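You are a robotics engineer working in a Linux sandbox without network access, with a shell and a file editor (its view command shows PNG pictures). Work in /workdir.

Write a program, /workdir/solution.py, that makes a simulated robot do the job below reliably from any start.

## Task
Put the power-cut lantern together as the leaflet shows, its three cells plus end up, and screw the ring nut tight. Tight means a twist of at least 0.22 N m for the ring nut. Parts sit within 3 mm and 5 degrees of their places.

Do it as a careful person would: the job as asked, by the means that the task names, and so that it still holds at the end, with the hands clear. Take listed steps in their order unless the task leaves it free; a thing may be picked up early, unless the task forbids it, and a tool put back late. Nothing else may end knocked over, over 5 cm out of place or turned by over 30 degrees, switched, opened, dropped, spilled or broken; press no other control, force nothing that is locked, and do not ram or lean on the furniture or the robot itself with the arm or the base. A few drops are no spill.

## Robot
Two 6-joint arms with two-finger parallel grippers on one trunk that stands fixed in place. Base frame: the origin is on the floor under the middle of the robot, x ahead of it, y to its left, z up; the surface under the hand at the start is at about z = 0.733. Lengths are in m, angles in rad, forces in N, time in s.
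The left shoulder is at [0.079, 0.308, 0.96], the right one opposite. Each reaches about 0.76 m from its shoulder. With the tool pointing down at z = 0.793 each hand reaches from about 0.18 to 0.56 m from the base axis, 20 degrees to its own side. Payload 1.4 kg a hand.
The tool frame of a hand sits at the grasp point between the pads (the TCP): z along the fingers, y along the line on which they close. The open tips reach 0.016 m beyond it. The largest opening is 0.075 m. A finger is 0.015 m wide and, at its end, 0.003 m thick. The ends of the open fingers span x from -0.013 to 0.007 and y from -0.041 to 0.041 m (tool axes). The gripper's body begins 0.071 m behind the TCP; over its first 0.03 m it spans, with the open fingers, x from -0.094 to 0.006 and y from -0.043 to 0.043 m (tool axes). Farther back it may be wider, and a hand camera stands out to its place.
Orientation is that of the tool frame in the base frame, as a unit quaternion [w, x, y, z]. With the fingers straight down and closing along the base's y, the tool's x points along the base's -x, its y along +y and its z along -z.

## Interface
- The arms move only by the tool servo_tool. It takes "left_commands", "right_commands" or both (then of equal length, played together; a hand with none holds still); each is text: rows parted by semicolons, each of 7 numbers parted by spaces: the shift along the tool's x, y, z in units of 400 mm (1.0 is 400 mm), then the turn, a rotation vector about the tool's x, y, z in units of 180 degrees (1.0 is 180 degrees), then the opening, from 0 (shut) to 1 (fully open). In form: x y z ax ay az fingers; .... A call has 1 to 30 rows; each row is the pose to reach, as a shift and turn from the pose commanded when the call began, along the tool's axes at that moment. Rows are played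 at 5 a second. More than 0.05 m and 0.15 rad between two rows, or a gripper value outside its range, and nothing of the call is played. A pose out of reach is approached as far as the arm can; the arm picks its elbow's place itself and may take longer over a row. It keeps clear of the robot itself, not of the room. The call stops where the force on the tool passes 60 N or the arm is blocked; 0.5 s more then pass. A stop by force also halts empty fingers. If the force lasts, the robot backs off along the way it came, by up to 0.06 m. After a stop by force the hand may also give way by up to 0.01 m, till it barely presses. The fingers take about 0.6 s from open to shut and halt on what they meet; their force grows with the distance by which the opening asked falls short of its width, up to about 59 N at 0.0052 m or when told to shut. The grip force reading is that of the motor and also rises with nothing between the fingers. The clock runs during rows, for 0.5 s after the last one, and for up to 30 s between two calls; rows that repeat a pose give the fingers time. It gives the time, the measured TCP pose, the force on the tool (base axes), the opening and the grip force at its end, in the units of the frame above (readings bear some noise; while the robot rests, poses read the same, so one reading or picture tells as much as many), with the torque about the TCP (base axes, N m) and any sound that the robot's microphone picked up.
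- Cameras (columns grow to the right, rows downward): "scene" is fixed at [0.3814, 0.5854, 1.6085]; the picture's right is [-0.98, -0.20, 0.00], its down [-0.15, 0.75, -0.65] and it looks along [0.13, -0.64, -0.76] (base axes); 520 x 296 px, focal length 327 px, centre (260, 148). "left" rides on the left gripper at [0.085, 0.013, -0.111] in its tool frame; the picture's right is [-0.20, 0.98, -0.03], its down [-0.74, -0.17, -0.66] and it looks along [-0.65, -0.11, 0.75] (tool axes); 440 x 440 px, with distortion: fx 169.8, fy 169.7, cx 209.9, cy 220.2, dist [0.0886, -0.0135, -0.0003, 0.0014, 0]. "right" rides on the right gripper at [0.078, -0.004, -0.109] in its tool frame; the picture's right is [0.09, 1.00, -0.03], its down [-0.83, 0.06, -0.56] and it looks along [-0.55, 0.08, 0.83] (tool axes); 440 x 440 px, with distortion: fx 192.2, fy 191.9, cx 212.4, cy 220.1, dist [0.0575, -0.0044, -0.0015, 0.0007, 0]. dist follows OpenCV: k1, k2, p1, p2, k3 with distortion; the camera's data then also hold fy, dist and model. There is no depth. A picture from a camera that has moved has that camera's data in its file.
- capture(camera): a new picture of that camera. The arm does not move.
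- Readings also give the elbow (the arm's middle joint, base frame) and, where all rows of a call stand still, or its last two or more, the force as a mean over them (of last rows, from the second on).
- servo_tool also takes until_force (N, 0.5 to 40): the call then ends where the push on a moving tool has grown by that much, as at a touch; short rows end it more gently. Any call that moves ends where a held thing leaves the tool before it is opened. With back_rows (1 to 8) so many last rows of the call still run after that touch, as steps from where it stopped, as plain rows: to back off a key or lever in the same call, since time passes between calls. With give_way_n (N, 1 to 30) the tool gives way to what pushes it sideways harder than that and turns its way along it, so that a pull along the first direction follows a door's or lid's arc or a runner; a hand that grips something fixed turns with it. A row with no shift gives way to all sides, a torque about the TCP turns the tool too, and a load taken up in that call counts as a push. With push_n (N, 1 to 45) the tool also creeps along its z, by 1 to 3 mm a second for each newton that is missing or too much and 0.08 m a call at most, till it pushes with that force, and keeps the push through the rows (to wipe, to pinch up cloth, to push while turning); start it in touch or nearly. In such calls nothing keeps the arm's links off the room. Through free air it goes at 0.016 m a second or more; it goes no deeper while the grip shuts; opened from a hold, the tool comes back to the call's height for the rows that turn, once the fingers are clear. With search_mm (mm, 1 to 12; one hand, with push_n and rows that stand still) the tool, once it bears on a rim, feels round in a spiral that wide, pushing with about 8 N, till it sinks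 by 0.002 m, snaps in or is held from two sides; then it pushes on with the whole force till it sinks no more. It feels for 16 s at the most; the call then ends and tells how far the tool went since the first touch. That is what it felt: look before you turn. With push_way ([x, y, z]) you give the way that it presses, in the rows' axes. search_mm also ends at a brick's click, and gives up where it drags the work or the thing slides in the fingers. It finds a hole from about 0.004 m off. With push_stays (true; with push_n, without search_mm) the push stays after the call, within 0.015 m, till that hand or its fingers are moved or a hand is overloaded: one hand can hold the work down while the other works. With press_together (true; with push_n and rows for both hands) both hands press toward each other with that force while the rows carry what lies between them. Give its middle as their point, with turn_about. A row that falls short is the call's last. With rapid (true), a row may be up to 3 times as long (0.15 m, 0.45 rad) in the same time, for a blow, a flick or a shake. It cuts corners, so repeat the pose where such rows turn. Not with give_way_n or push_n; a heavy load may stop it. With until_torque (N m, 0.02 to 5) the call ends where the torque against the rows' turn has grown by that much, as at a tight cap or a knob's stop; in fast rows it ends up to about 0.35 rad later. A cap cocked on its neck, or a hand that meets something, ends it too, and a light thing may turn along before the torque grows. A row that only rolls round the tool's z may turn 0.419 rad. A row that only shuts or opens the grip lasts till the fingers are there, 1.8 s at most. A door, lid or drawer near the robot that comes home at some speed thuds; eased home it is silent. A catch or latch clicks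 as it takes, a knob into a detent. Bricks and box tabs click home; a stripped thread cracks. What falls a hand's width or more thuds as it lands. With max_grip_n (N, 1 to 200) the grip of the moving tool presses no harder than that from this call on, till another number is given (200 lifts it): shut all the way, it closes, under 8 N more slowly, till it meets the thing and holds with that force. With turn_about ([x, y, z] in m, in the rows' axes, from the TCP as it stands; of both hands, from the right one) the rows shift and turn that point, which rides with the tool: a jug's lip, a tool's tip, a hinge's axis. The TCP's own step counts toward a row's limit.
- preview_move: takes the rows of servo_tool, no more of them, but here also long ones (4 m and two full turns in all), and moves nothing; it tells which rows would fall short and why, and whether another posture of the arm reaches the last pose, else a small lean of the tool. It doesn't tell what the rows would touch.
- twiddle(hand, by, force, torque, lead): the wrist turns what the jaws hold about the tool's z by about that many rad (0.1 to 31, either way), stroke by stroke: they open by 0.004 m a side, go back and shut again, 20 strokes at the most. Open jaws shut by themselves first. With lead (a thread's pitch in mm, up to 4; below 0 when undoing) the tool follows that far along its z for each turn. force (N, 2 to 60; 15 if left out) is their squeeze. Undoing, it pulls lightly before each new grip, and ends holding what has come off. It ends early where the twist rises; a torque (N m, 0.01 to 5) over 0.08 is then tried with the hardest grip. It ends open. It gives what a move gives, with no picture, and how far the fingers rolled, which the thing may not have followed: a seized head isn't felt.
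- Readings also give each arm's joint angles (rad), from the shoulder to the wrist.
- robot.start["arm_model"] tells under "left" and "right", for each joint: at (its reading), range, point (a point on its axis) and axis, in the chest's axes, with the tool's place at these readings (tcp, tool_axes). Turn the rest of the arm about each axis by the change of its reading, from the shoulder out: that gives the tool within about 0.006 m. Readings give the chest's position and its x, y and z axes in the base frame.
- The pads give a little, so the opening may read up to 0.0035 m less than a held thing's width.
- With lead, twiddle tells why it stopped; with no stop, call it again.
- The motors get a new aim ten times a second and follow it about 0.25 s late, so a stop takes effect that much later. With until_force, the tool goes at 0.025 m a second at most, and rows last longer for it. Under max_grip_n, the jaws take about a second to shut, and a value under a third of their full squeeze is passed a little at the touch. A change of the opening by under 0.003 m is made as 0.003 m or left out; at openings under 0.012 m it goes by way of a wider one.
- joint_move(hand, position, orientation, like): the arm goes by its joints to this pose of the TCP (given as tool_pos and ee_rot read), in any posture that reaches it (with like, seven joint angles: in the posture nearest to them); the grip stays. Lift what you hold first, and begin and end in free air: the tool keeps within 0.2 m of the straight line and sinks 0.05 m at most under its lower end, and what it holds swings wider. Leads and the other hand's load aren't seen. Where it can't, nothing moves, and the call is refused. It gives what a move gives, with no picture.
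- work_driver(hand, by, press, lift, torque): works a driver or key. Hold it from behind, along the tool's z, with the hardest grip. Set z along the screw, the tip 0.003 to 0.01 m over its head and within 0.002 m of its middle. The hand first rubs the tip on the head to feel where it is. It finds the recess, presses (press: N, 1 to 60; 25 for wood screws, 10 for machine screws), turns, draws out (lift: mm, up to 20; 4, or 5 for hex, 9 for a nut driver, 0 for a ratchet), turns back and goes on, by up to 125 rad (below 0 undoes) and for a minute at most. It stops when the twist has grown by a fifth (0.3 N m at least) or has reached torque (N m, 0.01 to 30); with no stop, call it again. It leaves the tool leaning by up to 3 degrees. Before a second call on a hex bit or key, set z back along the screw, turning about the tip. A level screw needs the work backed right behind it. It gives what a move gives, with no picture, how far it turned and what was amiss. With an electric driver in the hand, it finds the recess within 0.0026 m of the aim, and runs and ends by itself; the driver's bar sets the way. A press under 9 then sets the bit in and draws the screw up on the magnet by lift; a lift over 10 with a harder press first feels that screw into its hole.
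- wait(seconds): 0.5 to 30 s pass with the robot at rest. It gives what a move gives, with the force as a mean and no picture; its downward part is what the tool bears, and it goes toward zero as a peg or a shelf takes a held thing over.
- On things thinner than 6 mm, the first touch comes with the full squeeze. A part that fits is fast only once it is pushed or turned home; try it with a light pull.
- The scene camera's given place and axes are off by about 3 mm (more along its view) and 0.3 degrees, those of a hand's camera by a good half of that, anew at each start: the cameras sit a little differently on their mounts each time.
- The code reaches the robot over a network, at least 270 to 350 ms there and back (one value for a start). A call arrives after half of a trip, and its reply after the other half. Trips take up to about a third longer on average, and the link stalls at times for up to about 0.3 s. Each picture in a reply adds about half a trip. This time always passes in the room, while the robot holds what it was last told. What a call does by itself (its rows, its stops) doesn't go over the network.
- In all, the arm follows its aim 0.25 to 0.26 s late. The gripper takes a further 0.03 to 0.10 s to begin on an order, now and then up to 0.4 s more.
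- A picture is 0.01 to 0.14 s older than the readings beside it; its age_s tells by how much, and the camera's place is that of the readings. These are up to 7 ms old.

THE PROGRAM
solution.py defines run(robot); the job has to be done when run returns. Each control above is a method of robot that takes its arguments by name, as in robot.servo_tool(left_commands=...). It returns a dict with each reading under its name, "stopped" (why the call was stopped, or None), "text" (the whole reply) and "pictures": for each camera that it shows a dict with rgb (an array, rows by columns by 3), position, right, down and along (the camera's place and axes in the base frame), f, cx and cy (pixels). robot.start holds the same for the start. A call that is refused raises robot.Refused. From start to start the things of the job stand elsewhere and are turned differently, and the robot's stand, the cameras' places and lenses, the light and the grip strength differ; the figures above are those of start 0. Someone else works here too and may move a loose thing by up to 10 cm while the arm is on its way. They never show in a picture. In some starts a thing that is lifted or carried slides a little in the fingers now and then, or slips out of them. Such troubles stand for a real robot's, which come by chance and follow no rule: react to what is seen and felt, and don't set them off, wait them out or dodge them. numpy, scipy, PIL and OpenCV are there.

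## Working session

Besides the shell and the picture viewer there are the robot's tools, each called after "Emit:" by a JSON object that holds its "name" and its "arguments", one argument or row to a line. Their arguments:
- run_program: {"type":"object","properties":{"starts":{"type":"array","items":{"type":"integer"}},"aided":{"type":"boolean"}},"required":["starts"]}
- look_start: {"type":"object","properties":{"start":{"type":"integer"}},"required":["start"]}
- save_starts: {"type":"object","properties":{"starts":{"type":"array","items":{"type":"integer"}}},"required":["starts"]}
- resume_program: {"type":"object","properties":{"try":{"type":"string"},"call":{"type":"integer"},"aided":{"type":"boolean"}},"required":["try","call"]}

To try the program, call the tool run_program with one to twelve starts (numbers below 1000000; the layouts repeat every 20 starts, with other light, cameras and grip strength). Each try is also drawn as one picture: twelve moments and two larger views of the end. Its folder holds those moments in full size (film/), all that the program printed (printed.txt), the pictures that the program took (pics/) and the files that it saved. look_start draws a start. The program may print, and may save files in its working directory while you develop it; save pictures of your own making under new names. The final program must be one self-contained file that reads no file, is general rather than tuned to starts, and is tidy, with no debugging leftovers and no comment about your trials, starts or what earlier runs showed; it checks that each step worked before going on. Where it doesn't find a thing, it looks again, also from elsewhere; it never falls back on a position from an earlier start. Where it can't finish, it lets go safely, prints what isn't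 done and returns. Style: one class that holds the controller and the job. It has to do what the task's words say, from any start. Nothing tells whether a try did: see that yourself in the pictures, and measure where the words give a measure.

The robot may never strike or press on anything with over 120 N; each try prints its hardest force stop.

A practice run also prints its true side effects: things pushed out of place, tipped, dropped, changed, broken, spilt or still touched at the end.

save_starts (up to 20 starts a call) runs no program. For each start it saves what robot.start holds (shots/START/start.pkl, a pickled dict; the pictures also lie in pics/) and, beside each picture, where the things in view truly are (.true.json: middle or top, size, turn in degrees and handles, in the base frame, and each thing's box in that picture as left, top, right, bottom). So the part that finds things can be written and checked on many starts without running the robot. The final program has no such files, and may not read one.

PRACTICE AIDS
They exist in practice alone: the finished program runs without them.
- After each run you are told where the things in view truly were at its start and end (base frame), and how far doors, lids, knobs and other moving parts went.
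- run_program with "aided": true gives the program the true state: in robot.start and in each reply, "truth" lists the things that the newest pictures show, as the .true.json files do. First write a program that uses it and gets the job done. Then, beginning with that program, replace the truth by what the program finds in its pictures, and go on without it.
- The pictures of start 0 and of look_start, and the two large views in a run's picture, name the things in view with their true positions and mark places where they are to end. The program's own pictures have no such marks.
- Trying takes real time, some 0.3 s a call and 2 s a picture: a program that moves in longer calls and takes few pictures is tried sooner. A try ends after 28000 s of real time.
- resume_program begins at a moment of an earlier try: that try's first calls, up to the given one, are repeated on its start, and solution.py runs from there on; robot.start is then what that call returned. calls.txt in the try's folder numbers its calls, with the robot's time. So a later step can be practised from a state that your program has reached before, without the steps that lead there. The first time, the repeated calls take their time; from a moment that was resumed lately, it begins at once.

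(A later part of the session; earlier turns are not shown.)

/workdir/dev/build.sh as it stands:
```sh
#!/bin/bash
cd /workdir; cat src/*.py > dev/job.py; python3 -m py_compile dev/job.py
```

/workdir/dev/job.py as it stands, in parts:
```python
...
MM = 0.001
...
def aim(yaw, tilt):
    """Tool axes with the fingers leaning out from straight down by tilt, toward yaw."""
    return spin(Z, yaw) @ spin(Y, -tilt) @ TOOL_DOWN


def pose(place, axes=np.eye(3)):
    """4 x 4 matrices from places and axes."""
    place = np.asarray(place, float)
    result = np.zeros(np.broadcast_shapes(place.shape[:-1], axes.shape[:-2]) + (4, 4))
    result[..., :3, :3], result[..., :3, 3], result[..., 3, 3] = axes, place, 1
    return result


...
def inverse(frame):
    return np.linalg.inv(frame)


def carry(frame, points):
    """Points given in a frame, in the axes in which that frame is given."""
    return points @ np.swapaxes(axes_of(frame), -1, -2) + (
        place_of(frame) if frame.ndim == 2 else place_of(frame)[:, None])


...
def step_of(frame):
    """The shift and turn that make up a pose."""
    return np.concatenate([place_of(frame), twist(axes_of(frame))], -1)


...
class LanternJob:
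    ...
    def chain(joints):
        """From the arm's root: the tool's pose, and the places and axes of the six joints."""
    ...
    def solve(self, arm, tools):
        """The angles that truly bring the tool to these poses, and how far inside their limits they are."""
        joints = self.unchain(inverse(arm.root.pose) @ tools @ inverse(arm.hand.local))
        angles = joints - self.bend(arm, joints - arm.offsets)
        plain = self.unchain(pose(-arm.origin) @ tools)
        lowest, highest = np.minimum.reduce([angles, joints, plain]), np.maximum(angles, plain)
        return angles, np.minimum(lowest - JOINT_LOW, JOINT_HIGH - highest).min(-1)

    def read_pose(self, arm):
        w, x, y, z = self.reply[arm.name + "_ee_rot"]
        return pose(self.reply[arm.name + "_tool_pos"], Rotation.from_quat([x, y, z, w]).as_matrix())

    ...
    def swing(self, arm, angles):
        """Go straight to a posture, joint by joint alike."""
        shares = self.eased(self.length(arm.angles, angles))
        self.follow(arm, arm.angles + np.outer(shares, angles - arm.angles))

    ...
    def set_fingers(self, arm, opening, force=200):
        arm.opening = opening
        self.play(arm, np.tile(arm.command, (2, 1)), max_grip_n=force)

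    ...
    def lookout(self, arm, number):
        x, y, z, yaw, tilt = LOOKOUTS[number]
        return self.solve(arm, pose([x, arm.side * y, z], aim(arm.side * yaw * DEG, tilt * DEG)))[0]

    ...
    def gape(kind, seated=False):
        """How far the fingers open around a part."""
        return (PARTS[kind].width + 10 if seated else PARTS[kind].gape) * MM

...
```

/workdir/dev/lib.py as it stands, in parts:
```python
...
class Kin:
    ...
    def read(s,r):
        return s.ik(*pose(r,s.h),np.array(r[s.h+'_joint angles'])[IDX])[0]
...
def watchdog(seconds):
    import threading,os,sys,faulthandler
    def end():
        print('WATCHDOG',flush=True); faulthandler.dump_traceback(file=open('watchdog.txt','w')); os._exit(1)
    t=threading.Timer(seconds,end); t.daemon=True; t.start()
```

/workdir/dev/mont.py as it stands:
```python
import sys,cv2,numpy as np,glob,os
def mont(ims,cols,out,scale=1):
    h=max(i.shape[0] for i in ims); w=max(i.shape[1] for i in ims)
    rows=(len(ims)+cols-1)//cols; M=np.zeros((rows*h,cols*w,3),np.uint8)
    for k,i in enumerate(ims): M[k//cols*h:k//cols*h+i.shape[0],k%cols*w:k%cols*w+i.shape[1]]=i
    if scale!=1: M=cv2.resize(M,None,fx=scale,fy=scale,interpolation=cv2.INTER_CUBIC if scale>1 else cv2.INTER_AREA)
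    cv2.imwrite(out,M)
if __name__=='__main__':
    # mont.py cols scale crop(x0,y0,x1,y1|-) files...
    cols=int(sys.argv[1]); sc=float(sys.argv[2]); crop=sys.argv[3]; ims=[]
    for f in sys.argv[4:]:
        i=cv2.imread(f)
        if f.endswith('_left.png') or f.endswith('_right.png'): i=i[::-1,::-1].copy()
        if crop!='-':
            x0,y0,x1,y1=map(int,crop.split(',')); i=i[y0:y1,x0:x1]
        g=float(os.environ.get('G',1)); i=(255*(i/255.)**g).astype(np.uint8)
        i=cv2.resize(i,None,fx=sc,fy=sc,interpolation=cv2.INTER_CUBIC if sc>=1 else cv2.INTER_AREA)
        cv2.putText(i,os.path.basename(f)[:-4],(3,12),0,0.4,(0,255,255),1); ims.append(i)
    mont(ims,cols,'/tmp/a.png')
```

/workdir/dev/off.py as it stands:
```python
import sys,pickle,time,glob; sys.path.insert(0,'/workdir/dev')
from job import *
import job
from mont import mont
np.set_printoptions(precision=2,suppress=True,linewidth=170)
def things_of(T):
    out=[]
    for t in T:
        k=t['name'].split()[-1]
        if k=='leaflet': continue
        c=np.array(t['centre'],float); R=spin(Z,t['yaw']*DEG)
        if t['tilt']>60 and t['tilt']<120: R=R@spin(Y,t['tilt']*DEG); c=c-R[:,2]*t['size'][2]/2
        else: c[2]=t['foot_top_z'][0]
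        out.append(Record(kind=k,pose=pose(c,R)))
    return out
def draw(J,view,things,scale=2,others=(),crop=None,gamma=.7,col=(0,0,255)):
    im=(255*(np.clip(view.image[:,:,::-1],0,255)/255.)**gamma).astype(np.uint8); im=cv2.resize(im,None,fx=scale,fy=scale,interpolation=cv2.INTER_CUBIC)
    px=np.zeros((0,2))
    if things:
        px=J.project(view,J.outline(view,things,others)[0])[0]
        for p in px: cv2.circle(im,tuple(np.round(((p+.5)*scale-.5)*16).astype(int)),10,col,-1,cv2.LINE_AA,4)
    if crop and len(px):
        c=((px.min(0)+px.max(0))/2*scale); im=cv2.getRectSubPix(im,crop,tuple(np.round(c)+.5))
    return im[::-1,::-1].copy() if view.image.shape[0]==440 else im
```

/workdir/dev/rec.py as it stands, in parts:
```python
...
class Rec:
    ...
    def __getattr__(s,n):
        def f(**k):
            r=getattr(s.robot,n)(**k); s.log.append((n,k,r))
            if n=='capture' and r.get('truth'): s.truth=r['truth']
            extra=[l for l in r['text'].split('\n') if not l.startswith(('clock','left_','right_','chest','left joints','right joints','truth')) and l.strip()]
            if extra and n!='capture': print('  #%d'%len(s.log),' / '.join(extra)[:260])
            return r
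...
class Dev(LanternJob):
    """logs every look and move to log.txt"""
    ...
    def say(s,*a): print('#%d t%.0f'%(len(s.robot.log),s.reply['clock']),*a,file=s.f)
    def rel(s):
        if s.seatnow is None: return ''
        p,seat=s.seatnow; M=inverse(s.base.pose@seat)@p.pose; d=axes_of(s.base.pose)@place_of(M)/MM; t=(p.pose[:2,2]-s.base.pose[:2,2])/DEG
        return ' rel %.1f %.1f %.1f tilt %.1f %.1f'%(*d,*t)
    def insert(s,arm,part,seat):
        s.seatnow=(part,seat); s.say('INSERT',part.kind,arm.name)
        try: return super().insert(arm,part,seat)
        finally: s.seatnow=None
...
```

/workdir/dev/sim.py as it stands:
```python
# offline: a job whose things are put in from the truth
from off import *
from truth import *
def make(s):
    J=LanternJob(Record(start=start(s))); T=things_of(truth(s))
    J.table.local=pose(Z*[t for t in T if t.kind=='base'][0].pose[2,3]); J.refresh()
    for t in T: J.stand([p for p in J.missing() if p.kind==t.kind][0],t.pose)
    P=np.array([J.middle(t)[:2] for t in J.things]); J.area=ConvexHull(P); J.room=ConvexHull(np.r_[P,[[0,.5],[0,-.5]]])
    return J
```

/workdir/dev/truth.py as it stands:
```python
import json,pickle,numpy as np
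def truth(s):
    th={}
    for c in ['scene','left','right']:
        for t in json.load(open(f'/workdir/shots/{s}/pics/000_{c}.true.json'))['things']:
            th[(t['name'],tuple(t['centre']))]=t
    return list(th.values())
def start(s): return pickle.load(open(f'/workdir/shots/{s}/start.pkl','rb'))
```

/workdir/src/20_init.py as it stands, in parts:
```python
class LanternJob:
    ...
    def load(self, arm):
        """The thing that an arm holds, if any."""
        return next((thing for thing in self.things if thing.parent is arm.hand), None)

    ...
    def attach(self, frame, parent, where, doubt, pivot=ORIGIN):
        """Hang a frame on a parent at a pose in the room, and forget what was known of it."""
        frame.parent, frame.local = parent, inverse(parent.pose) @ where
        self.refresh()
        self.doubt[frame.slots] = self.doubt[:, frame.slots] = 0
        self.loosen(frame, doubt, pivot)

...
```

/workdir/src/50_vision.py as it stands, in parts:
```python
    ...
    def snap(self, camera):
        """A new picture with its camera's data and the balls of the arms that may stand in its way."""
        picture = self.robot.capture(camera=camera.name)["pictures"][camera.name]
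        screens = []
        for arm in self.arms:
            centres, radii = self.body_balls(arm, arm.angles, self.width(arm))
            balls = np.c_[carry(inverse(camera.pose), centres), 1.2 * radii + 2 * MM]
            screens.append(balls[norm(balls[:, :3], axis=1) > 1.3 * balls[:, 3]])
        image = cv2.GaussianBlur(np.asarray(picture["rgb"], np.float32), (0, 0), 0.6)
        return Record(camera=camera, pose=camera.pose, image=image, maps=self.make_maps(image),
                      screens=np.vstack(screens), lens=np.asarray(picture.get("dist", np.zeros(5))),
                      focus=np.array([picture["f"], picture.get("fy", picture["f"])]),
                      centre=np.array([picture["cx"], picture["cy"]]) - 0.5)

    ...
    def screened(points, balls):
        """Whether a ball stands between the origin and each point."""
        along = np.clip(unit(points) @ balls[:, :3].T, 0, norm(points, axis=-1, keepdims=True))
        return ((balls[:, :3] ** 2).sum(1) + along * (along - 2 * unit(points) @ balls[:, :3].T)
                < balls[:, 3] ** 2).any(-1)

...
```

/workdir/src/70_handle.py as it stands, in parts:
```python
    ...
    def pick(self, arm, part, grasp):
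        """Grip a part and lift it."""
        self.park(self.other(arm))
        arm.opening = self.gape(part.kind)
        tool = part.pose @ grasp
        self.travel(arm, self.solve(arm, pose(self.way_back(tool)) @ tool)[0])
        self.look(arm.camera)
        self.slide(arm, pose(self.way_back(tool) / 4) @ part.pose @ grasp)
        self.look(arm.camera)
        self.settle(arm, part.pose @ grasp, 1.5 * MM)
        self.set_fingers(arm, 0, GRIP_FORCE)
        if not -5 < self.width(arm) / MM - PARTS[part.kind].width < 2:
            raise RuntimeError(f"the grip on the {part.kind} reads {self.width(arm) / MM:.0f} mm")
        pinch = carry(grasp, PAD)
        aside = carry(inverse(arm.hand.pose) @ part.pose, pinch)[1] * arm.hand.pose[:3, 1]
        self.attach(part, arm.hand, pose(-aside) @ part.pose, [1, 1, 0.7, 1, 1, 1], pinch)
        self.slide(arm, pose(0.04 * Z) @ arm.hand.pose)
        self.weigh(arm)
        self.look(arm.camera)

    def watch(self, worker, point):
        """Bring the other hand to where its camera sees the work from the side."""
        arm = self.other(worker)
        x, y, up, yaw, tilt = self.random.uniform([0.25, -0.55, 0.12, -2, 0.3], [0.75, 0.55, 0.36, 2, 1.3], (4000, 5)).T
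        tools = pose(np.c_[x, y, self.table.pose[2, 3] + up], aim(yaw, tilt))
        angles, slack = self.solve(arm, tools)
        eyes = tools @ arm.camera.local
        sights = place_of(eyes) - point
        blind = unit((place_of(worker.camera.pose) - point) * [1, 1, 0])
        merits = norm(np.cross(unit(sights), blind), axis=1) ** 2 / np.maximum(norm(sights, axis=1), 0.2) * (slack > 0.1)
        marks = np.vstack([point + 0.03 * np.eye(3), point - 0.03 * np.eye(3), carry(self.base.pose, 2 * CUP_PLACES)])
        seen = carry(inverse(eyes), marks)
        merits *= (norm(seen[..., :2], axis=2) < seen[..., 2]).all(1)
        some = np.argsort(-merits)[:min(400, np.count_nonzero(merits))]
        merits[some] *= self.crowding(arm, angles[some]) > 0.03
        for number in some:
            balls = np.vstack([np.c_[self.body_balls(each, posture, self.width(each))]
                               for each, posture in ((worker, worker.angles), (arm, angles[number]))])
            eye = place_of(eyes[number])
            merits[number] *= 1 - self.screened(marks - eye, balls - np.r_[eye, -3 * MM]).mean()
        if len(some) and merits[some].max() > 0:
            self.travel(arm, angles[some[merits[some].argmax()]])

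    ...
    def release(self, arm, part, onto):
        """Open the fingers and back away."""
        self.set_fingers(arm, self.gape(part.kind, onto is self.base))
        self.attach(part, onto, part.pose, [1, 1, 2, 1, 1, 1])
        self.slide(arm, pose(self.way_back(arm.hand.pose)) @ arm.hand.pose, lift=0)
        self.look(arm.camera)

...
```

Emit:
{"name": "run_program", "arguments": {
  "starts": [6,12,13],
  "aided": true
}}

```text
start 6: the program ran to its end; ended at 241 s after 114 calls; force stops 0; side effects: ln shell is still touched; picture: runs/013_start6/film.png
truly, at the start (base frame, m): lantern base middle [0.478, -0.182, 0.82], turned -27.0 degrees; dry cell middle [0.507, -0.013, 0.758], turned -37.0 degrees; dry cell middle [0.472, 0.193, 0.758], turned 164.0 degrees; dry cell middle [0.39, -0.362, 0.758], turned -17.0 degrees; battery housing middle [0.656, -0.02, 0.767], turned 86.0 degrees; light tower middle [0.359, -0.456, 0.753], turned -11.0 degrees; lantern globe middle [0.613, 0.162, 0.762], turned -91.0 degrees; lantern hood middle [0.494, -0.409, 0.742], turned 78.0 degrees; ring nut middle [0.445, -0.077, 0.742], turned 19.0 degrees
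truly, at the end (base frame, m): lantern base middle [0.478, -0.182, 0.82], turned -27.0 degrees; dry cell middle [0.451, -0.184, 0.774], turned -29.0 degrees; dry cell middle [0.494, -0.205, 0.774], turned -158.0 degrees; dry cell middle [0.491, -0.158, 0.774], turned 76.0 degrees; battery housing middle [0.656, -0.02, 0.767], turned 86.0 degrees; light tower middle [0.359, -0.456, 0.753], turned -11.0 degrees; lantern globe middle [0.613, 0.162, 0.762], turned -91.0 degrees; lantern hood middle [0.494, -0.409, 0.742], turned 78.0 degrees; ring nut middle [0.445, -0.077, 0.742], turned 19.0 degrees; leaflet middle [0.872, -0.179, 0.86], turned -92.0 degrees
hou -1 4 0 | bas -1 3 0 | hoo -1 3 0 | cel -2 3 0 | cel -2 3 0 | cel -1 4 0 | nut -2 4 1 | tow -2 4 0 | glo -2 4 0 missing []
cell 2.070656604776887 True
cell 2.5212236943622033 True
cell 2.533406567938912 True
housing 5.137542564661422 True
Traceback (most recent call last):
  File "solution.py", line 12, in run
    J.pick(leg.arm,p,leg.grasp); J.insert(leg.arm,p,seat)
    ~~~~~~^^^^^^^^^^^^^^^^^^^^^
  File "/workdir/dev/rec.py", line 36, in pick
    s.say('PICK',part.kind,arm.name,'angle %.0f'%(np.arccos(-grasp[2,2])/DEG)); return super().pick(arm,part,grasp)
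                                                                                       ~~~~~~~~~~~~^^^^^^^^^^^^^^^^
  File "/workdir/dev/job.py", line 1115, in pick
    raise RuntimeError(f"the grip on the {part.kind} reads {self.width(arm) / MM:.0f} mm")
RuntimeError: the grip on the housing reads 39 mm

start 12: the program ran to its end; ended at 266 s after 126 calls; force stops 0; side effects: none; picture: runs/013_start12/film.png
truly, at the start (base frame, m): lantern base middle [0.425, -0.02, 0.816], turned -92.0 degrees; dry cell middle [0.446, 0.221, 0.755], turned 2.0 degrees; dry cell middle [0.486, 0.178, 0.755], turned 162.0 degrees; dry cell middle [0.558, 0.364, 0.755], turned -132.0 degrees; battery housing middle [0.605, 0.124, 0.763], turned -25.0 degrees; light tower middle [0.187, -0.14, 0.749], turned -116.0 degrees; lantern globe middle [0.308, 0.116, 0.758], turned -96.0 degrees; lantern hood middle [0.342, -0.196, 0.738], turned -96.0 degrees; ring nut middle [0.496, -0.23, 0.738], turned -44.0 degrees
truly, at the end (base frame, m): lantern base middle [0.426, -0.02, 0.816], turned -92.0 degrees; battery housing middle [0.426, -0.02, 0.779], turned -32.0 degrees; light tower middle [0.187, -0.14, 0.749], turned -116.0 degrees; lantern globe middle [0.308, 0.116, 0.758], turned -96.0 degrees; lantern hood middle [0.342, -0.196, 0.738], turned -96.0 degrees; ring nut middle [0.496, -0.23, 0.738], turned -44.0 degrees
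hou 0 7 1 | bas 1 6 1 | hoo 2 6 1 | cel 0 6 1 | cel -0 7 1 | cel 1 7 1 | nut 2 6 1 | tow 0 6 1 | glo -1 7 1 missing []
cell 2.218128811921981 True
cell 2.3709026292870243 True
cell 3.3554290918458918 True
housing 5.078400425664337 True
tower 2.277802065263791 True
  #120 left hand out of reach, approached as far as the arm can: row 1 (row 1: the arm would meet the robot's body; short by 0.005 m and 0.0 rad)
  #122 left hand out of reach, approached as far as the arm can: row 2 (row 2: the arm would meet the robot's body; short by 0.004 m and 0.0 rad)
  #123 left hand out of reach, approached as far as the arm can: row 2 (row 2: the arm would meet the robot's body; short by 0.004 m and 0.0 rad)
  #124 left hand out of reach, approached as far as the arm can: row 2 (row 2: the arm would meet the robot's body; short by 0.003 m and 0.0 rad)
  #125 left hand out of reach, approached as far as the arm can: row 2 (row 2: the arm would meet the robot's body; short by 0.003 m and 0.0 rad)
Traceback (most recent call last):
  File "solution.py", line 12, in run
    J.pick(leg.arm,p,leg.grasp); J.insert(leg.arm,p,seat)
    ~~~~~~^^^^^^^^^^^^^^^^^^^^^
  File "/workdir/dev/rec.py", line 36, in pick
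    s.say('PICK',part.kind,arm.name,'angle %.0f'%(np.arccos(-grasp[2,2])/DEG)); return super().pick(arm,part,grasp)
                                                                                       ~~~~~~~~~~~~^^^^^^^^^^^^^^^^
  File "/workdir/dev/job.py", line 1115, in pick
    raise RuntimeError(f"the grip on the {part.kind} reads {self.width(arm) / MM:.0f} mm")
RuntimeError: the grip on the tower reads 0 mm

start 13: the program ran to its end; ended at 137 s after 52 calls; force stops 0; side effects: none; picture: runs/013_start13/film.png
truly, at the start (base frame, m): lantern base middle [0.559, -0.124, 0.823], turned -3.0 degrees; dry cell middle [0.537, 0.14, 0.762], turned 41.0 degrees; dry cell middle [0.514, -0.239, 0.762], turned 3.0 degrees; dry cell middle [0.412, -0.244, 0.762], turned -180.0 degrees; battery housing middle [0.636, 0.082, 0.77], turned -121.0 degrees; light tower middle [0.47, 0.012, 0.756], turned 38.0 degrees; lantern globe middle [0.46, 0.131, 0.765], turned -69.0 degrees; lantern hood middle [0.415, -0.102, 0.745], turned 64.0 degrees; ring nut middle [0.565, -0.301, 0.745], turned -74.0 degrees
truly, at the end (base frame, m): lantern base middle [0.559, -0.124, 0.823], turned -3.0 degrees; dry cell middle [0.535, -0.137, 0.778], turned 34.0 degrees; dry cell middle [0.514, -0.239, 0.762], turned 3.0 degrees; dry cell middle [0.442, -0.206, 0.748], turned 137.0 degrees; battery housing middle [0.636, 0.082, 0.77], turned -121.0 degrees; light tower middle [0.47, 0.012, 0.756], turned 38.0 degrees; lantern globe middle [0.46, 0.131, 0.765], turned -69.0 degrees; lantern hood middle [0.415, -0.102, 0.745], turned 64.0 degrees; ring nut middle [0.565, -0.301, 0.745], turned -74.0 degrees; leaflet middle [0.828, -0.14, 0.864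], turned -98.0 degrees
hou 0 1 -1 | bas 1 -1 -1 | hoo -0 -0 -1 | cel 1 1 -1 | cel 0 -1 -1 | cel 1 -1 -1 | nut 2 -1 -1 | tow -1 1 -1 | glo -1 2 -1 missing []
cell 2.398075821679214 True
cell 2.3046578816448977 True
  #52 stopped in row 6 (left hand): the held thing left the tool; the commanded pose is now the measured one
Traceback (most recent call last):
  File "solution.py", line 12, in run
    J.pick(leg.arm,p,leg.grasp); J.insert(leg.arm,p,seat)
                                 ~~~~~~~~^^^^^^^^^^^^^^^^
  File "/workdir/dev/rec.py", line 33, in insert
    try: return super().insert(arm,part,seat)
                ~~~~~~~~~~~~~~^^^^^^^^^^^^^^^
  File "/workdir/dev/job.py", line 1175, in insert
    self.bring(arm, part, self.base.pose @ seat, True)
    ~~~~~~~~~~^^^^^^^^^^^^^^^^^^^^^^^^^^^^^^^^^^^^^^^^
  File "/workdir/dev/job.py", line 1158, in bring
    self.travel(arm, self.solve(arm, pose(rise * Z) @ tools[costs.argmin()])[0])
    ~~~~~~~~~~~^^^^^^^^^^^^^^^^^^^^^^^^^^^^^^^^^^^^^^^^^^^^^^^^^^^^^^^^^^^^^^^^^
  File "/workdir/dev/job.py", line 1008, in travel
    self.follow(arm, np.vstack([begin + np.outer(self.eased(self.length(begin, end)), end - begin)
    ~~~~~~~~~~~^^^^^^^^^^^^^^^^^^^^^^^^^^^^^^^^^^^^^^^^^^^^^^^^^^^^^^^^^^^^^^^^^^^^^^^^^^^^^^^^^^^
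  File "/workdir/dev/rec.py", line 38, in follow
    try: super().follow(arm,path,*a,**k)
         ~~~~~~~~~~~~~~^^^^^^^^^^^^^^^^^
  File "/workdir/dev/job.py", line 417, in follow
    self.play(arm, np.vstack(rows), **options)
    ~~~~~~~~~^^^^^^^^^^^^^^^^^^^^^^^^^^^^^^^^^
  File "/workdir/dev/job.py", line 382, in play
    raise RuntimeError(f"the {arm.name} arm was stopped: {self.reply['stopped']}")
RuntimeError: the left arm was stopped: stopped in row 6 (left hand): the held thing left the tool; the commanded pose is now the measured one
```

```bash
cd /workdir; sed -n '18,200p' runs/013_start12/log.txt | cut -c1-150 | head -110; tail -9 runs/013_start13/log.txt
```

```text
#17 t57 PICK cell left angle 50
#18 t62 r travel park miss 2.2 -1.0 2.9 lift 0.00 w 75.0 F [3.1, 0.0, 2.7]  
#19 t68 l travel pick miss -0.2 0.1 -1.2 lift 0.00 w 55.0 F [1.2, -0.1, 2.8]  
#20 t68 look left fix -1.6 -1.9 0.2  
#21 t71 l slide pick miss 1.2 -0.1 0.4 lift 0.00 w 55.0 F [-3.4, 0.8, 2.4]  
#22 t71 look left fix 0.8 2.3 -0.3  
#23 t74 l slide settle miss 1.0 0.4 0.3 lift 0.00 w 55.0 F [-3.3, 1.1, 2.4]  
#25 t79 l slide pick miss -4.3 0.4 -3.4 lift 0.00 w 32.1 F [-0.1, 0.8, -3.9]  
#26 t79 look left fix -2.3 -0.4 -1.6  
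#26 t79 INSERT cell left
#27 t83 l travel bring miss -0.3 0.2 -0.7 lift 1.06 w 32.1 F [-3.5, 2.1, -1.3]  rel 0.4 0.0 80.0 tilt -0.1 0.1 
#28 t83 look left fix 0.6 -0.3 1.1  rel 1.3 0.0 80.9 tilt 0.1 -0.6  true 2 2 82
#29 t83 look right fix 1.3 0.3 0.6  rel 1.3 0.6 81.2 tilt 0.1 -0.5  true 2 2 82
#30 t88 l slide insert miss -0.3 0.1 0.0 lift 0.91 w 32.1 F [0.3, 0.7, 1.5]  rel -0.4 0.1 21.1 tilt 0.2 -0.1 
#31 t88 look left fix 0.2 0.6 0.1  rel -0.4 0.7 21.2 tilt 0.5 -0.2  true 0 2 21
#32 t88 look right fix -0.1 -0.1 0.2  rel -0.4 0.8 21.3 tilt 0.4 -0.1  true 0 2 21
#33 t91 l slide settle miss -0.2 0.1 -0.8 lift 0.91 w 32.1 F [0.4, 0.7, 2.4]  rel 0.1 -0.1 18.2 tilt -0.3 0.2 
#34 t93 l slide insert miss -0.3 0.1 -0.2 lift 0.91 w 32.1 F [-0.8, 0.7, 0.4]  rel -0.3 0.1 5.8 tilt 0.1 -0.0 
#35 t95 l slide insert miss 0.1 -0.0 2.0 lift 0.91 w 32.1 F [-1.6, 0.3, 2.5]  rel -0.0 -0.0 -1.0 tilt 0.1 -0.0 
#36 t95 look right fix -0.1 0.0 0.1  rel 0.1 0.2 -0.7 tilt 0.1 0.1  true 1 1 -0
#38 t101 l slide release miss 0.1 0.1 -0.1 lift 0.00 w 42.2 F [-0.3, -1.2, -3.0]  rel 0.3 0.1 -0.8 tilt 0.1 0.1 
#39 t101 look left fix -1.9 -1.1 -2.2  rel 0.4 0.5 0.0 tilt 0.2 0.3  true 1 1 -0
#40 t101 look right fix -0.0 -0.0 0.2  rel 0.5 0.2 -0.1 tilt 0.2 0.2  true 1 1 -0
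#40 t101 PICK cell left angle 50
#41 t108 l travel pick miss 0.7 -0.1 0.4 lift 0.00 w 55.2 F [-0.4, -0.4, 1.7]  
#42 t108 look left fix -0.1 -2.6 1.1  
#43 t111 l slide pick miss 1.2 0.5 1.2 lift 0.00 w 55.2 F [-3.7, -0.3, 2.3]  
#44 t111 look left fix 1.0 -0.1 0.8  
#45 t114 l slide settle miss 1.0 0.1 1.1 lift 0.00 w 55.2 F [-3.2, -0.3, 1.8]  
#47 t119 l slide pick miss -7.8 -1.1 -10.6 lift 0.00 w 32.1 F [0.0, -0.6, -3.9]  
#48 t119 look left fix -0.3 -0.5 0.3  
#48 t119 INSERT cell left
#50 t128 l travel bring miss 2.5 0.2 1.8 lift 1.21 w 31.9 F [-3.5, 4.5, -0.2]  rel 2.1 1.2 80.9 tilt -0.3 0.5 
#51 t128 look left fix -1.1 -1.0 -0.9  rel 1.3 0.4 79.7 tilt -0.0 0.7  true -1 1 80
#52 t128 look right fix 0.1 -0.0 -0.0  rel 0.9 0.3 79.8 tilt -0.1 0.6  true -1 1 80
#53 t132 l slide insert miss -0.6 -1.3 -0.0 lift 0.94 w 31.9 F [-0.1, -0.1, 1.3]  rel -0.5 -1.3 21.0 tilt -0.1 0.2 
#54 t132 look left fix 1.1 0.6 -0.1  rel 0.4 -0.7 20.9 tilt 0.5 0.2  true 0 -0 22
#55 t132 look right fix -0.0 0.0 -0.0  rel 0.3 -0.8 20.9 tilt 0.6 0.2  true 0 -0 22
#56 t135 l slide settle miss -0.1 0.2 -1.3 lift 0.94 w 31.9 F [0.1, -0.1, 0.3]  rel -0.1 0.2 17.7 tilt -0.0 0.0 
#57 t138 l slide insert miss 0.1 -0.2 0.1 lift 0.94 w 31.9 F [0.1, 1.0, 1.3]  rel 0.2 -0.3 6.1 tilt -0.1 0.1 
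#58 t140 l slide insert miss 0.3 -0.5 1.2 lift 0.94 w 31.9 F [0.2, 0.2, 1.0]  rel 0.3 -0.6 -1.8 tilt -0.1 0.1 
#59 t140 look right fix 0.0 -0.0 -0.1  rel 0.4 -0.5 -1.6 tilt -0.1 0.2  true 0 1 0
#61 t145 l slide release miss -1.2 1.0 -2.9 lift 0.00 w 43.0 F [1.5, -0.4, -1.8]  rel 2.7 -1.4 -0.6 tilt -0.7 0.3 
#62 t145 look left fix 1.2 3.1 -2.7  rel 2.1 -0.4 -0.5 tilt -0.8 0.9  true 0 1 0
#63 t145 look right fix -0.0 0.1 -0.1  rel 2.0 -0.4 -0.4 tilt -0.8 0.8  true 0 1 0
#63 t145 PICK cell left angle 10
#65 t155 l travel pick miss 4.4 -0.7 2.4 lift 0.00 w 55.0 F [-6.0, -0.4, -0.5]  
#66 t155 look left fix 0.9 1.1 -0.2  
#67 t158 l slide pick miss 2.7 -0.3 1.6 lift 0.00 w 55.0 F [0.7, 1.5, 1.7]  
#68 t158 look left fix 0.4 0.7 1.1  
#69 t161 l slide settle miss 0.1 -0.2 0.2 lift 0.00 w 55.0 F [0.1, 0.2, 1.3]  
#71 t166 l slide pick miss -2.1 -0.1 -5.8 lift 0.00 w 32.1 F [-0.1, 0.4, -3.5]  
#72 t166 look left fix -0.2 1.0 -3.3  
#72 t166 INSERT cell left
#73 t172 l travel bring miss -0.5 0.7 -6.6 lift 0.35 w 32.1 F [5.5, -2.3, -1.4]  rel -1.2 0.3 74.6 tilt 0.3 -0.3 
#74 t172 look left fix -0.8 1.4 -1.5  rel -2.7 1.4 74.7 tilt 0.8 -0.6  true -2 2 73
#75 t172 look right fix -0.0 -0.0 0.1  rel -2.6 1.4 74.3 tilt 0.8 -0.6  true -2 2 73
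#76 t176 l slide insert miss 2.3 -1.2 2.5 lift 0.93 w 32.1 F [0.7, 0.3, 2.2]  rel 2.6 -1.7 23.9 tilt -0.5 0.2 
#77 t176 look left fix 0.7 -0.7 1.9  rel 3.5 -1.8 26.0 tilt -0.9 0.2  true 4 -1 25
#78 t176 look right fix 0.0 0.0 -0.0  rel 3.5 -1.8 26.0 tilt -0.9 0.2  true 4 -1 25
#79 t179 l slide settle miss -1.4 0.2 -3.2 lift 0.93 w 32.1 F [-3.2, 2.8, -0.2]  rel -1.5 0.3 15.8 tilt -0.0 -0.1 
#80 t181 l slide settle miss 0.3 0.4 2.3 lift 0.93 w 32.1 F [-4.6, 2.0, -1.5]  rel 0.1 0.6 21.4 tilt 0.1 -0.3 
#81 t183 l slide settle miss 0.2 -0.1 -1.2 lift 0.93 w 32.1 F [-2.0, 0.1, 0.1]  rel 0.2 -0.1 17.8 tilt -0.0 0.0 
#82 t186 l slide insert miss 0.4 -0.2 2.6 lift 0.93 w 32.1 F [0.4, 0.6, 1.0]  rel 0.4 -0.2 8.6 tilt -0.0 0.0 
#83 t188 l slide insert miss 0.3 0.0 2.6 lift 0.93 w 32.1 F [-0.9, -0.1, 1.7]  rel 0.3 -0.0 -0.4 tilt -0.1 0.1 
#84 t188 look right fix 0.0 0.0 -0.0  rel 0.0 0.1 -0.5 tilt -0.1 0.1  true 0 -0 0
#86 t193 l slide release miss -1.3 0.8 -3.2 lift 0.00 w 42.2 F [-0.4, -0.3, -1.4]  rel 2.0 -2.4 -1.7 tilt -0.5 0.7 
#87 t193 look left fix -0.8 -1.8 -0.9  rel 1.5 -1.4 -1.3 tilt -0.8 1.7  true 0 -0 0
#88 t193 look right fix -0.0 0.0 -0.0  rel 1.5 -1.5 -0.9 tilt -0.8 1.7  true 0 -0 0
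#88 t193 PICK housing left angle 55
#90 t203 l travel pick miss 0.4 -0.8 -0.1 lift 0.00 w 49.1 F [0.1, -1.2, 1.6]  
#91 t203 look left fix 0.7 -0.8 2.4  
#92 t206 l slide pick miss 1.7 -0.2 2.1 lift 0.00 w 49.1 F [-5.3, 0.8, 1.5]  
#93 t206 look left fix -0.3 0.2 -0.3  
#94 t209 l slide settle miss -0.1 0.6 0.5 lift 0.00 w 49.1 F [-4.2, 1.0, 2.9]  
#96 t214 l slide pick miss -6.7 2.3 -13.1 lift 0.00 w 38.6 F [-0.5, 1.2, -4.1]  
#97 t214 look left fix -0.0 -0.0 0.0  
#97 t214 INSERT housing left
#98 t220 l travel bring miss 0.0 -0.4 0.3 lift 0.94 w 38.6 F [0.8, 0.5, 1.9]  rel -0.1 -0.5 189.8 tilt -0.1 0.2 
#99 t220 look left fix -0.2 -0.0 -0.2  rel -0.1 -0.5 189.5 tilt -0.2 0.1  true 1 -1 190
#100 t220 look right fix 0.0 0.0 -0.0  rel 0.7 -0.8 189.1 tilt -0.1 0.1  true 1 -1 190
#101 t224 l slide insert miss -0.2 0.3 -1.0 lift 0.86 w 38.6 F [0.5, 0.5, 1.2]  rel -0.3 0.4 113.0 tilt -0.1 -0.0 
#102 t224 look left fix -0.4 -0.1 -1.0  rel -0.3 0.6 112.0 tilt -0.0 -0.0  true -0 1 113
#103 t224 look right fix 0.1 0.0 -0.1  rel -0.5 0.8 112.5 tilt 0.1 0.0  true -0 1 113
#104 t228 l slide insert miss 0.7 -0.7 0.8 lift 0.86 w 38.6 F [0.3, -0.1, 0.8]  rel 0.6 -0.7 99.8 tilt 0.0 -0.0 
#105 t231 l slide insert miss 0.2 -0.2 0.3 lift 0.86 w 38.6 F [0.5, 0.7, 0.7]  rel 0.1 -0.3 15.4 tilt -0.0 0.0 
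#106 t231 look left fix -0.2 0.2 0.5  rel -0.3 -0.1 16.0 tilt -0.3 0.1  true 1 0 16
#107 t231 look right fix 0.2 0.0 0.0  rel -0.2 -0.2 15.7 tilt -0.2 0.1  true 1 0 16
#108 t234 l slide settle miss -1.4 0.0 -1.1 lift 0.86 w 38.6 F [0.4, 0.6, 1.3]  rel -1.6 0.1 11.9 tilt 0.1 -0.0 
#109 t236 l slide settle miss -0.6 -0.9 -0.2 lift 0.86 w 38.6 F [-2.6, 5.7, -0.1]  rel -0.7 -1.0 12.8 tilt 0.0 0.1 
#110 t239 l slide insert miss -0.8 -0.3 -0.4 lift 0.86 w 38.6 F [0.5, 0.1, 1.5]  rel -0.9 0.0 -0.4 tilt 0.0 -0.2 
#111 t240 l slide insert miss -0.1 0.2 0.9 lift 0.86 w 38.6 F [-2.4, 0.0, 4.0]  rel -0.0 0.3 -2.1 tilt -0.0 -0.1 
#112 t240 look right fix 0.1 0.1 -0.0  rel 0.6 0.3 -1.5 tilt -0.0 -0.1  true -0 0 0
#114 t245 l slide release miss -0.0 0.3 0.0 lift 0.00 w 46.6 F [3.9, -2.2, -1.6]  rel 3.9 -3.3 1.7 tilt -0.8 0.7 
#115 t245 look left fix -0.6 -0.1 -1.5  rel 1.3 -1.0 -0.5 tilt -0.6 0.5  true -0 0 0
#116 t245 look right fix 0.0 0.0 0.1  rel 1.2 -0.9 -0.6 tilt -0.6 0.5  true -0 0 0
#116 t245 PICK tower left angle 45
#118 t256 l travel pick miss 2.1 1.9 1.4 lift 0.00 w 40.5 F [-2.9, 4.4, 0.6]  
#119 t256 look left fix -1.1 -1.4 1.2  
#120 t258 l slide pick miss 7.7 10.0 45.2 lift 0.00 w 40.5 F [-2.7, 4.6, 1.0]  
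#121 t258 look left fix 0.1 -0.1 -0.2  
#122 t260 l slide settle miss 11.1 13.3 59.2 lift 0.00 w 40.5 F [-2.9, 4.5, 0.3]  
#123 t261 l slide settle miss 11.1 13.3 59.2 lift 0.00 w 40.5 F [-2.8, 4.7, 0.7]  
#124 t262 l slide settle miss 11.1 13.3 59.2 lift 0.00 w 40.5 F [-2.6, 4.4, 0.8]  
#125 t263 l slide settle miss 11.1 13.3 59.2 lift 0.00 w 40.5 F [-2.7, 4.3, 0.4]  
#44 t120 look left fix -1.5 -0.5 -3.7  
#45 t123 l slide pick miss -1.3 2.4 -0.6 lift 0.00 w 55.1 F [-3.4, 5.4, 0.7]  
#46 t123 look left fix -0.0 -0.2 1.3  
#47 t126 l slide settle miss 0.8 -2.2 3.4 lift 0.00 w 55.1 F [-4.2, 6.0, 1.6]  
#48 t128 l slide settle miss -0.4 -0.5 -0.9 lift 0.00 w 55.1 F [-0.5, -0.5, 1.9]  
#50 t133 l slide pick miss -4.0 6.8 -16.8 lift 0.00 w 32.4 F [0.1, 0.3, -3.8]  
#51 t133 look left fix -0.1 2.1 -5.4  
#51 t133 INSERT cell left
#52 t136 l travel bring miss -140.6 -135.9 -21.0 lift 1.04 w 0.8 F [-0.7, -0.3, 0.1]  rel -142.4 -133.8 59.4 tilt 2.3 -2.4 
```

View /workdir/runs/013_start12/film.png

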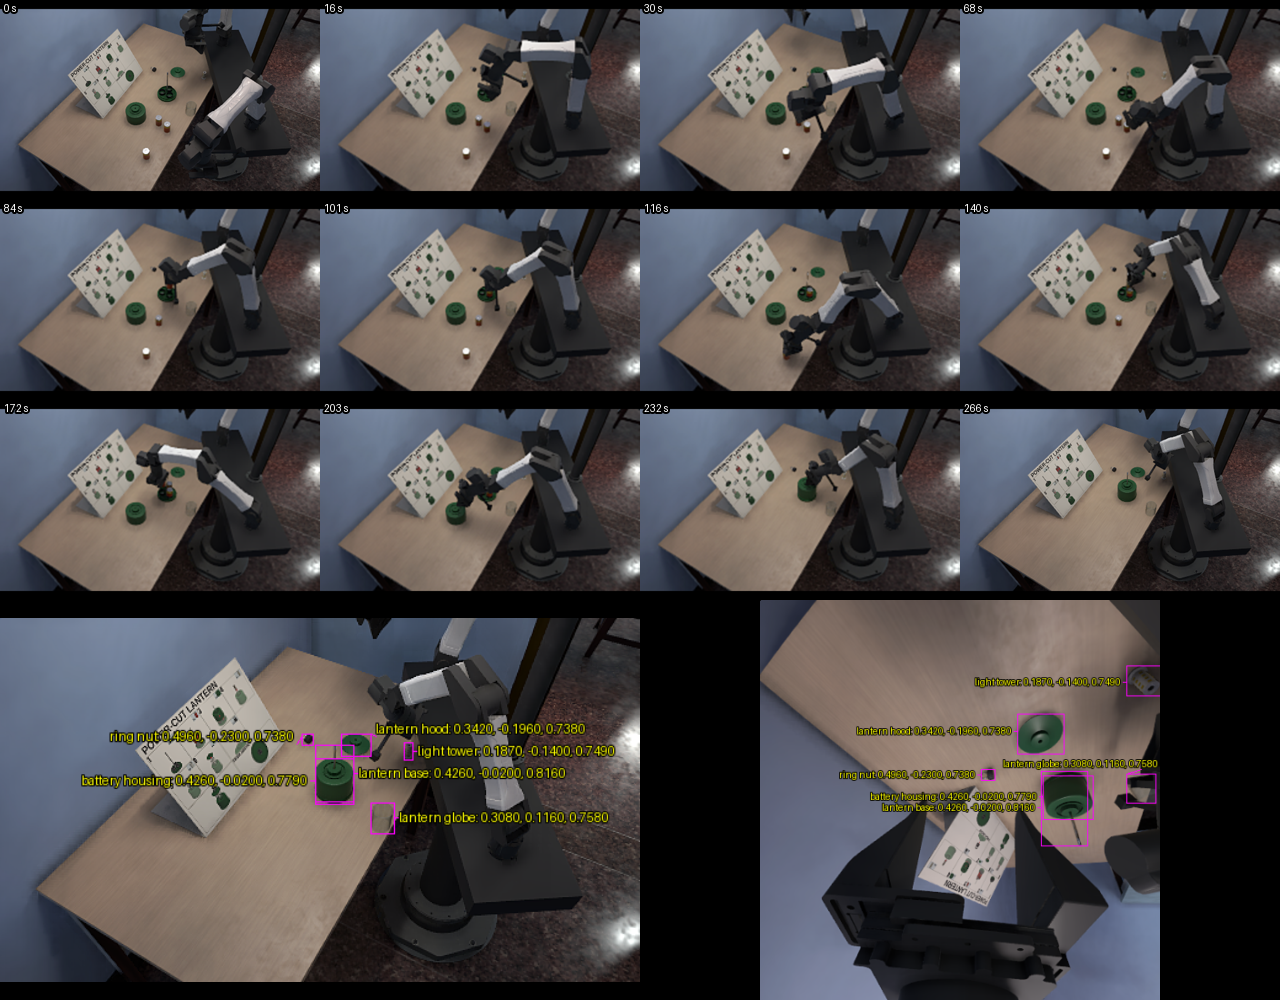

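```bash
cd /workdir/runs/013_start12; python3 ../../dev/mont.py 3 0.6 - v031.jpg v032.jpg v093.jpg v102.jpg v103.jpg v115.jpg
```

```text
(no output)
```

View /tmp/a.png

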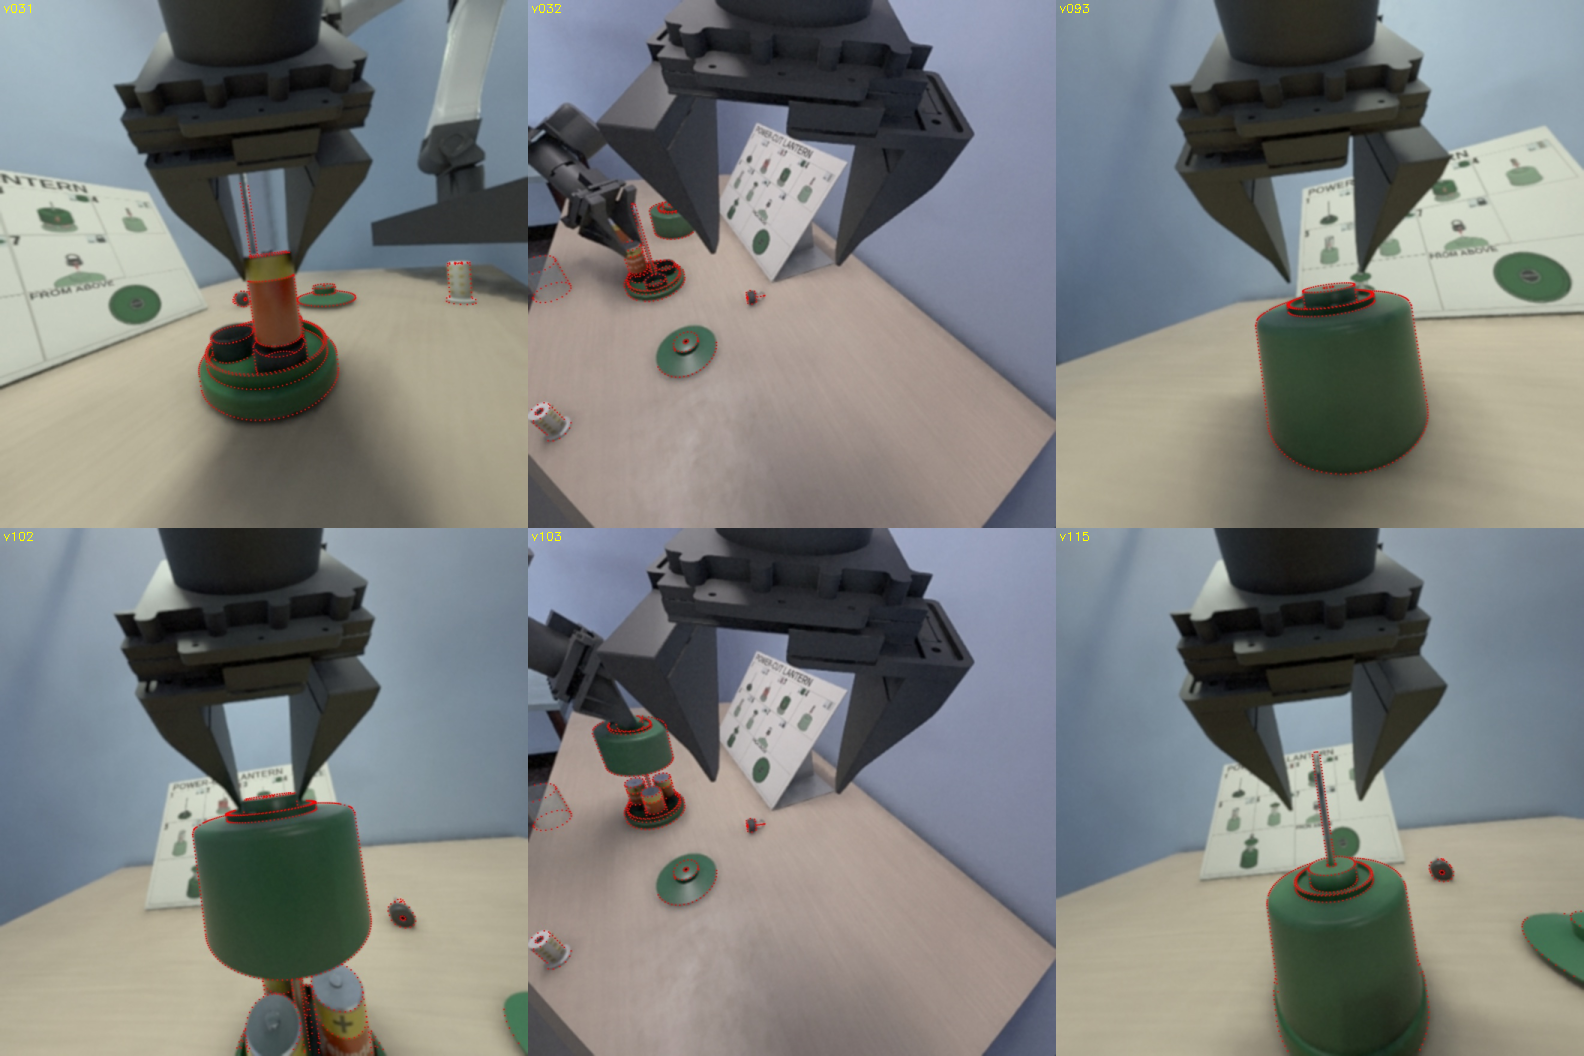

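```bash
cd /workdir; python3 - <<'E'
p='/workdir/src/70_handle.py'; s=open(p).read()
s=s.replace('''            merits[number] *= 1 - self.screened(marks - eye, balls - np.r_[eye, -3 * MM]).mean()''','''            merits[number] *= (1 - self.screened(marks - eye, balls - np.r_[eye, -6 * MM]).mean()) ** 2''')
s=s.replace('''        self.set_fingers(arm, self.gape(part.kind, onto is self.base))
        self.attach(part, onto, part.pose, [1, 1, 2, 1, 1, 1])
''','''        self.attach(part, onto, part.pose, [1, 1, 2, 1, 1, 1])
        self.set_fingers(arm, self.gape(part.kind, onto is self.base))
''')
s=s.replace("PARTS[part.kind].width < 2:","PARTS[part.kind].width < 4:")
open(p,'w').write(s)
p='/workdir/src/50_vision.py'; s=open(p).read()
s=s.replace('''            balls = np.c_[carry(inverse(camera.pose), centres), 1.2 * radii + 2 * MM]
            screens.append(balls[norm(balls[:, :3], axis=1) > 1.3 * balls[:, 3]])
''','''            screens.append(np.c_[carry(inverse(camera.pose), centres), 1.2 * radii + 2 * MM])
''')
s=s.replace('''each point."""
        along = np.clip''','''each point."""
        balls = balls[norm(balls[:, :3], axis=1) > 1.3 * balls[:, 3]]
        along = np.clip''')
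open(p,'w').write(s)
p='/workdir/dev/rec.py'; s=open(p).read()
s=s.replace('''    def rel(s):''','''    def dump(s):
        s.views=s.views[-4:]; pickle.dump({k:v for k,v in s.__dict__.items() if k not in('robot','f')},open('state%03d.pkl'%len(s.robot.log),'wb'))
    @classmethod
    def again(c,R,run,call):
        s=c.__new__(c); s.__dict__.update(pickle.load(open('/workdir/runs/%s/state%03d.pkl'%(run,call),'rb'))); s.robot=R; R.log+=[('-',{},{})]*call; s.f=open('log.txt','w',buffering=1); return s
    def rel(s):''')
s=s.replace("s.say('PICK',","s.dump(); s.say('PICK',")
s+='''
def oops():
    e=sys.exc_info(); print('EXC',' > '.join('%s:%d'%(f.name,f.lineno) for f in traceback.extract_tb(e[2]) if 'rec.py' not in f.filename),repr(e[1])[:200])
'''
open(p,'w').write(s)
E
dev/build.sh
cat > solution.py <<'E'
import sys; sys.path.insert(0,'/workdir/dev')
from rec import *
def run(robot):
    watchdog(900); R=Rec(robot); J=Dev(R); out=[]; rng=J.random
    try:
        for a in J.arms: J.swing(a,J.lookout(a,0))
        a=J.arms[0]
        for phase in (0,1):
            if phase: J.swing(J.arms[1],J.solve(J.arms[1],pose([.45,-.05,.99],aim(.6,.9)))[0])
            x,y,z,yw,t=rng.uniform([.05,-.25,.76,-3.1,-.8],[.3+.3*phase,.5-.5*phase,1.05,3.1,1.5],(4000,5)).T
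            q,sl=J.solve(a,pose(np.c_[x,y,z],aim(yw,t)))
            for g in q[sl>0][:150-90*phase]:
                path=np.linspace(a.command,g,31)[1:]; st=step_of(inverse(J.chain(a.command)[0])@J.chain(path)[0])
                txt=';'.join(' '.join('%.6f'%v for v in np.r_[s[:3]/.4,s[3:]/np.pi,1]) for s in st)
                try: out.append((phase,path,robot.preview_move(left_commands=txt)['text'],J.arms[1].angles))
                except robot.Refused as e: print(e)
        pickle.dump(out,open('probe.pkl','wb'))
        T=J.read_pose(a); qq=Rotation.from_matrix(T[:3,:3]).as_quat(scalar_first=True)
        r=robot.joint_move(hand='left',position=list(T[:3,3]),orientation=list(qq)); print(r['text'][:400], T[:3,3])
    except Exception: oops()
E
```

```text
(no output)
```

Emit:
{"name": "run_program", "arguments": {
  "starts": [0],
  "aided": true
}}

```text
start 0: the program ran to its end; ended at 83 s after 214 calls; force stops 0; side effects: none; picture: runs/014_start0/film.png
truly, at the start (base frame, m): lantern base middle [0.545, -0.124, 0.825], turned 152.0 degrees; dry cell middle [0.451, -0.133, 0.764], turned 83.0 degrees; dry cell middle [0.476, -0.409, 0.764], turned 24.0 degrees; dry cell middle [0.499, 0.269, 0.764], turned 141.0 degrees; battery housing middle [0.612, 0.074, 0.772], turned -55.0 degrees; light tower middle [0.389, 0.17, 0.758], turned 128.0 degrees; lantern globe middle [0.396, -0.155, 0.767], turned -84.0 degrees; lantern hood middle [0.587, -0.309, 0.747], turned -175.0 degrees; ring nut middle [0.419, 0.072, 0.747], turned -102.0 degrees
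truly, at the end (base frame, m): lantern base middle [0.545, -0.124, 0.825], turned 152.0 degrees; dry cell middle [0.451, -0.133, 0.764], turned 83.0 degrees; dry cell middle [0.499, 0.269, 0.764], turned 141.0 degrees; battery housing middle [0.612, 0.074, 0.772], turned -55.0 degrees; light tower middle [0.389, 0.17, 0.758], turned 128.0 degrees; lantern globe middle [0.396, -0.155, 0.767], turned -84.0 degrees; lantern hood middle [0.587, -0.309, 0.747], turned -175.0 degrees; ring nut middle [0.419, 0.072, 0.747], turned -102.0 degrees; leaflet middle [0.855, -0.001, 0.866], turned -108.0 degrees
clock: 83.1
left_tool_pos: [0.3005, 0.3608, 1.0341]
left_ee_rot: [0.179, 0.216, 0.959, -0.033]
left_wrist_force: [0.1, 0.0, -0.6]
left_moment: [-0.03, 0.01, -0.02]
left_width: 0.075
left_gripper_force: 0.1
left_joint angles: [-0.29, -0.206, 0.0, 1.787, 1.274, 1.34, -0.698]
left_elbow: [0.0269, 0.2901, 1.2181]
right_tool_pos: [0.4501, -0.0487, 0.9929]
right_ee_rot: [0.423, -0.263, 0.858, 0.128]
rig [0.3006 0.3603 1.0346]
```

```bash
cd /workdir/dev; cat > t10.py <<'E'
from sim import *
import re,collections
O=pickle.load(open('../runs/014_start0/probe.pkl','rb')); J=make(0); a,b=J.arms
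C=collections.Counter()
for ph,path,t,qb in O:
    l=' '.join(l for l in t.split('\n') if not l.startswith(('clock','left_','right_','chest','left joints','right joints','truth')))
    k=re.sub(r'[-\d\., ]+',' ',l)[:170]; C[ph,k]+=1
    if C[ph,k]==1: print(l[:420])
print([(k[0],v) for k,v in C.items()])
E
python3 t10.py
```

```text
every row is in reach
left hand would fall short: row 28, 29, 30 (row 28: the arm would meet the robot's body; short by 0.007 m and 0.017 rad; no clear posture reaches the last pose from here)
left hand would fall short: row 28, 29, 30 (row 28: the arm would meet the robot's body; short by 0.008 m and 0.07 rad; no clear posture reaches the last pose from here; it does with the tool turned by [-0.454, -0.279, 0.0] rad about the base axes)
left hand would fall short: row 27, 28, 29, 30 (row 27: the arm would meet the other arm; short by 0.008 m and 0.017 rad; no clear posture reaches the last pose from here)
left hand would fall short: row 29, 30 (row 29: the arm would meet the robot's body; short by 0.004 m and 0.0 rad; no clear posture reaches the last pose from here)
left hand would fall short: row 19, 20, 21, 22, 23, 24, 25, 26, 27, 28, 29, 30 (row 19: the arm would meet the other arm; short by 0.026 m and 0.017 rad; no clear posture reaches the last pose from here; it does with the tool turned by [0.175, 0.436, -0.244] rad about the base axes)
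every row is in reach
left hand would fall short: row 22, 23, 24, 25, 26, 27, 28, 29, 30 (row 22: the arm would meet the other arm; short by 0.011 m and 0.017 rad; another posture of the arm reaches the last pose)
left hand would fall short: row 30 (row 30: the arm would meet the robot's body; short by 0.007 m and 0.017 rad; no clear posture reaches the last pose from here; it does with the tool turned by [-0.122, 0.087, -0.209] rad about the base axes)
[(0, 87), (0, 46), (0, 17), (1, 12), (1, 7), (1, 17), (1, 16), (1, 7), (1, 1)]
```

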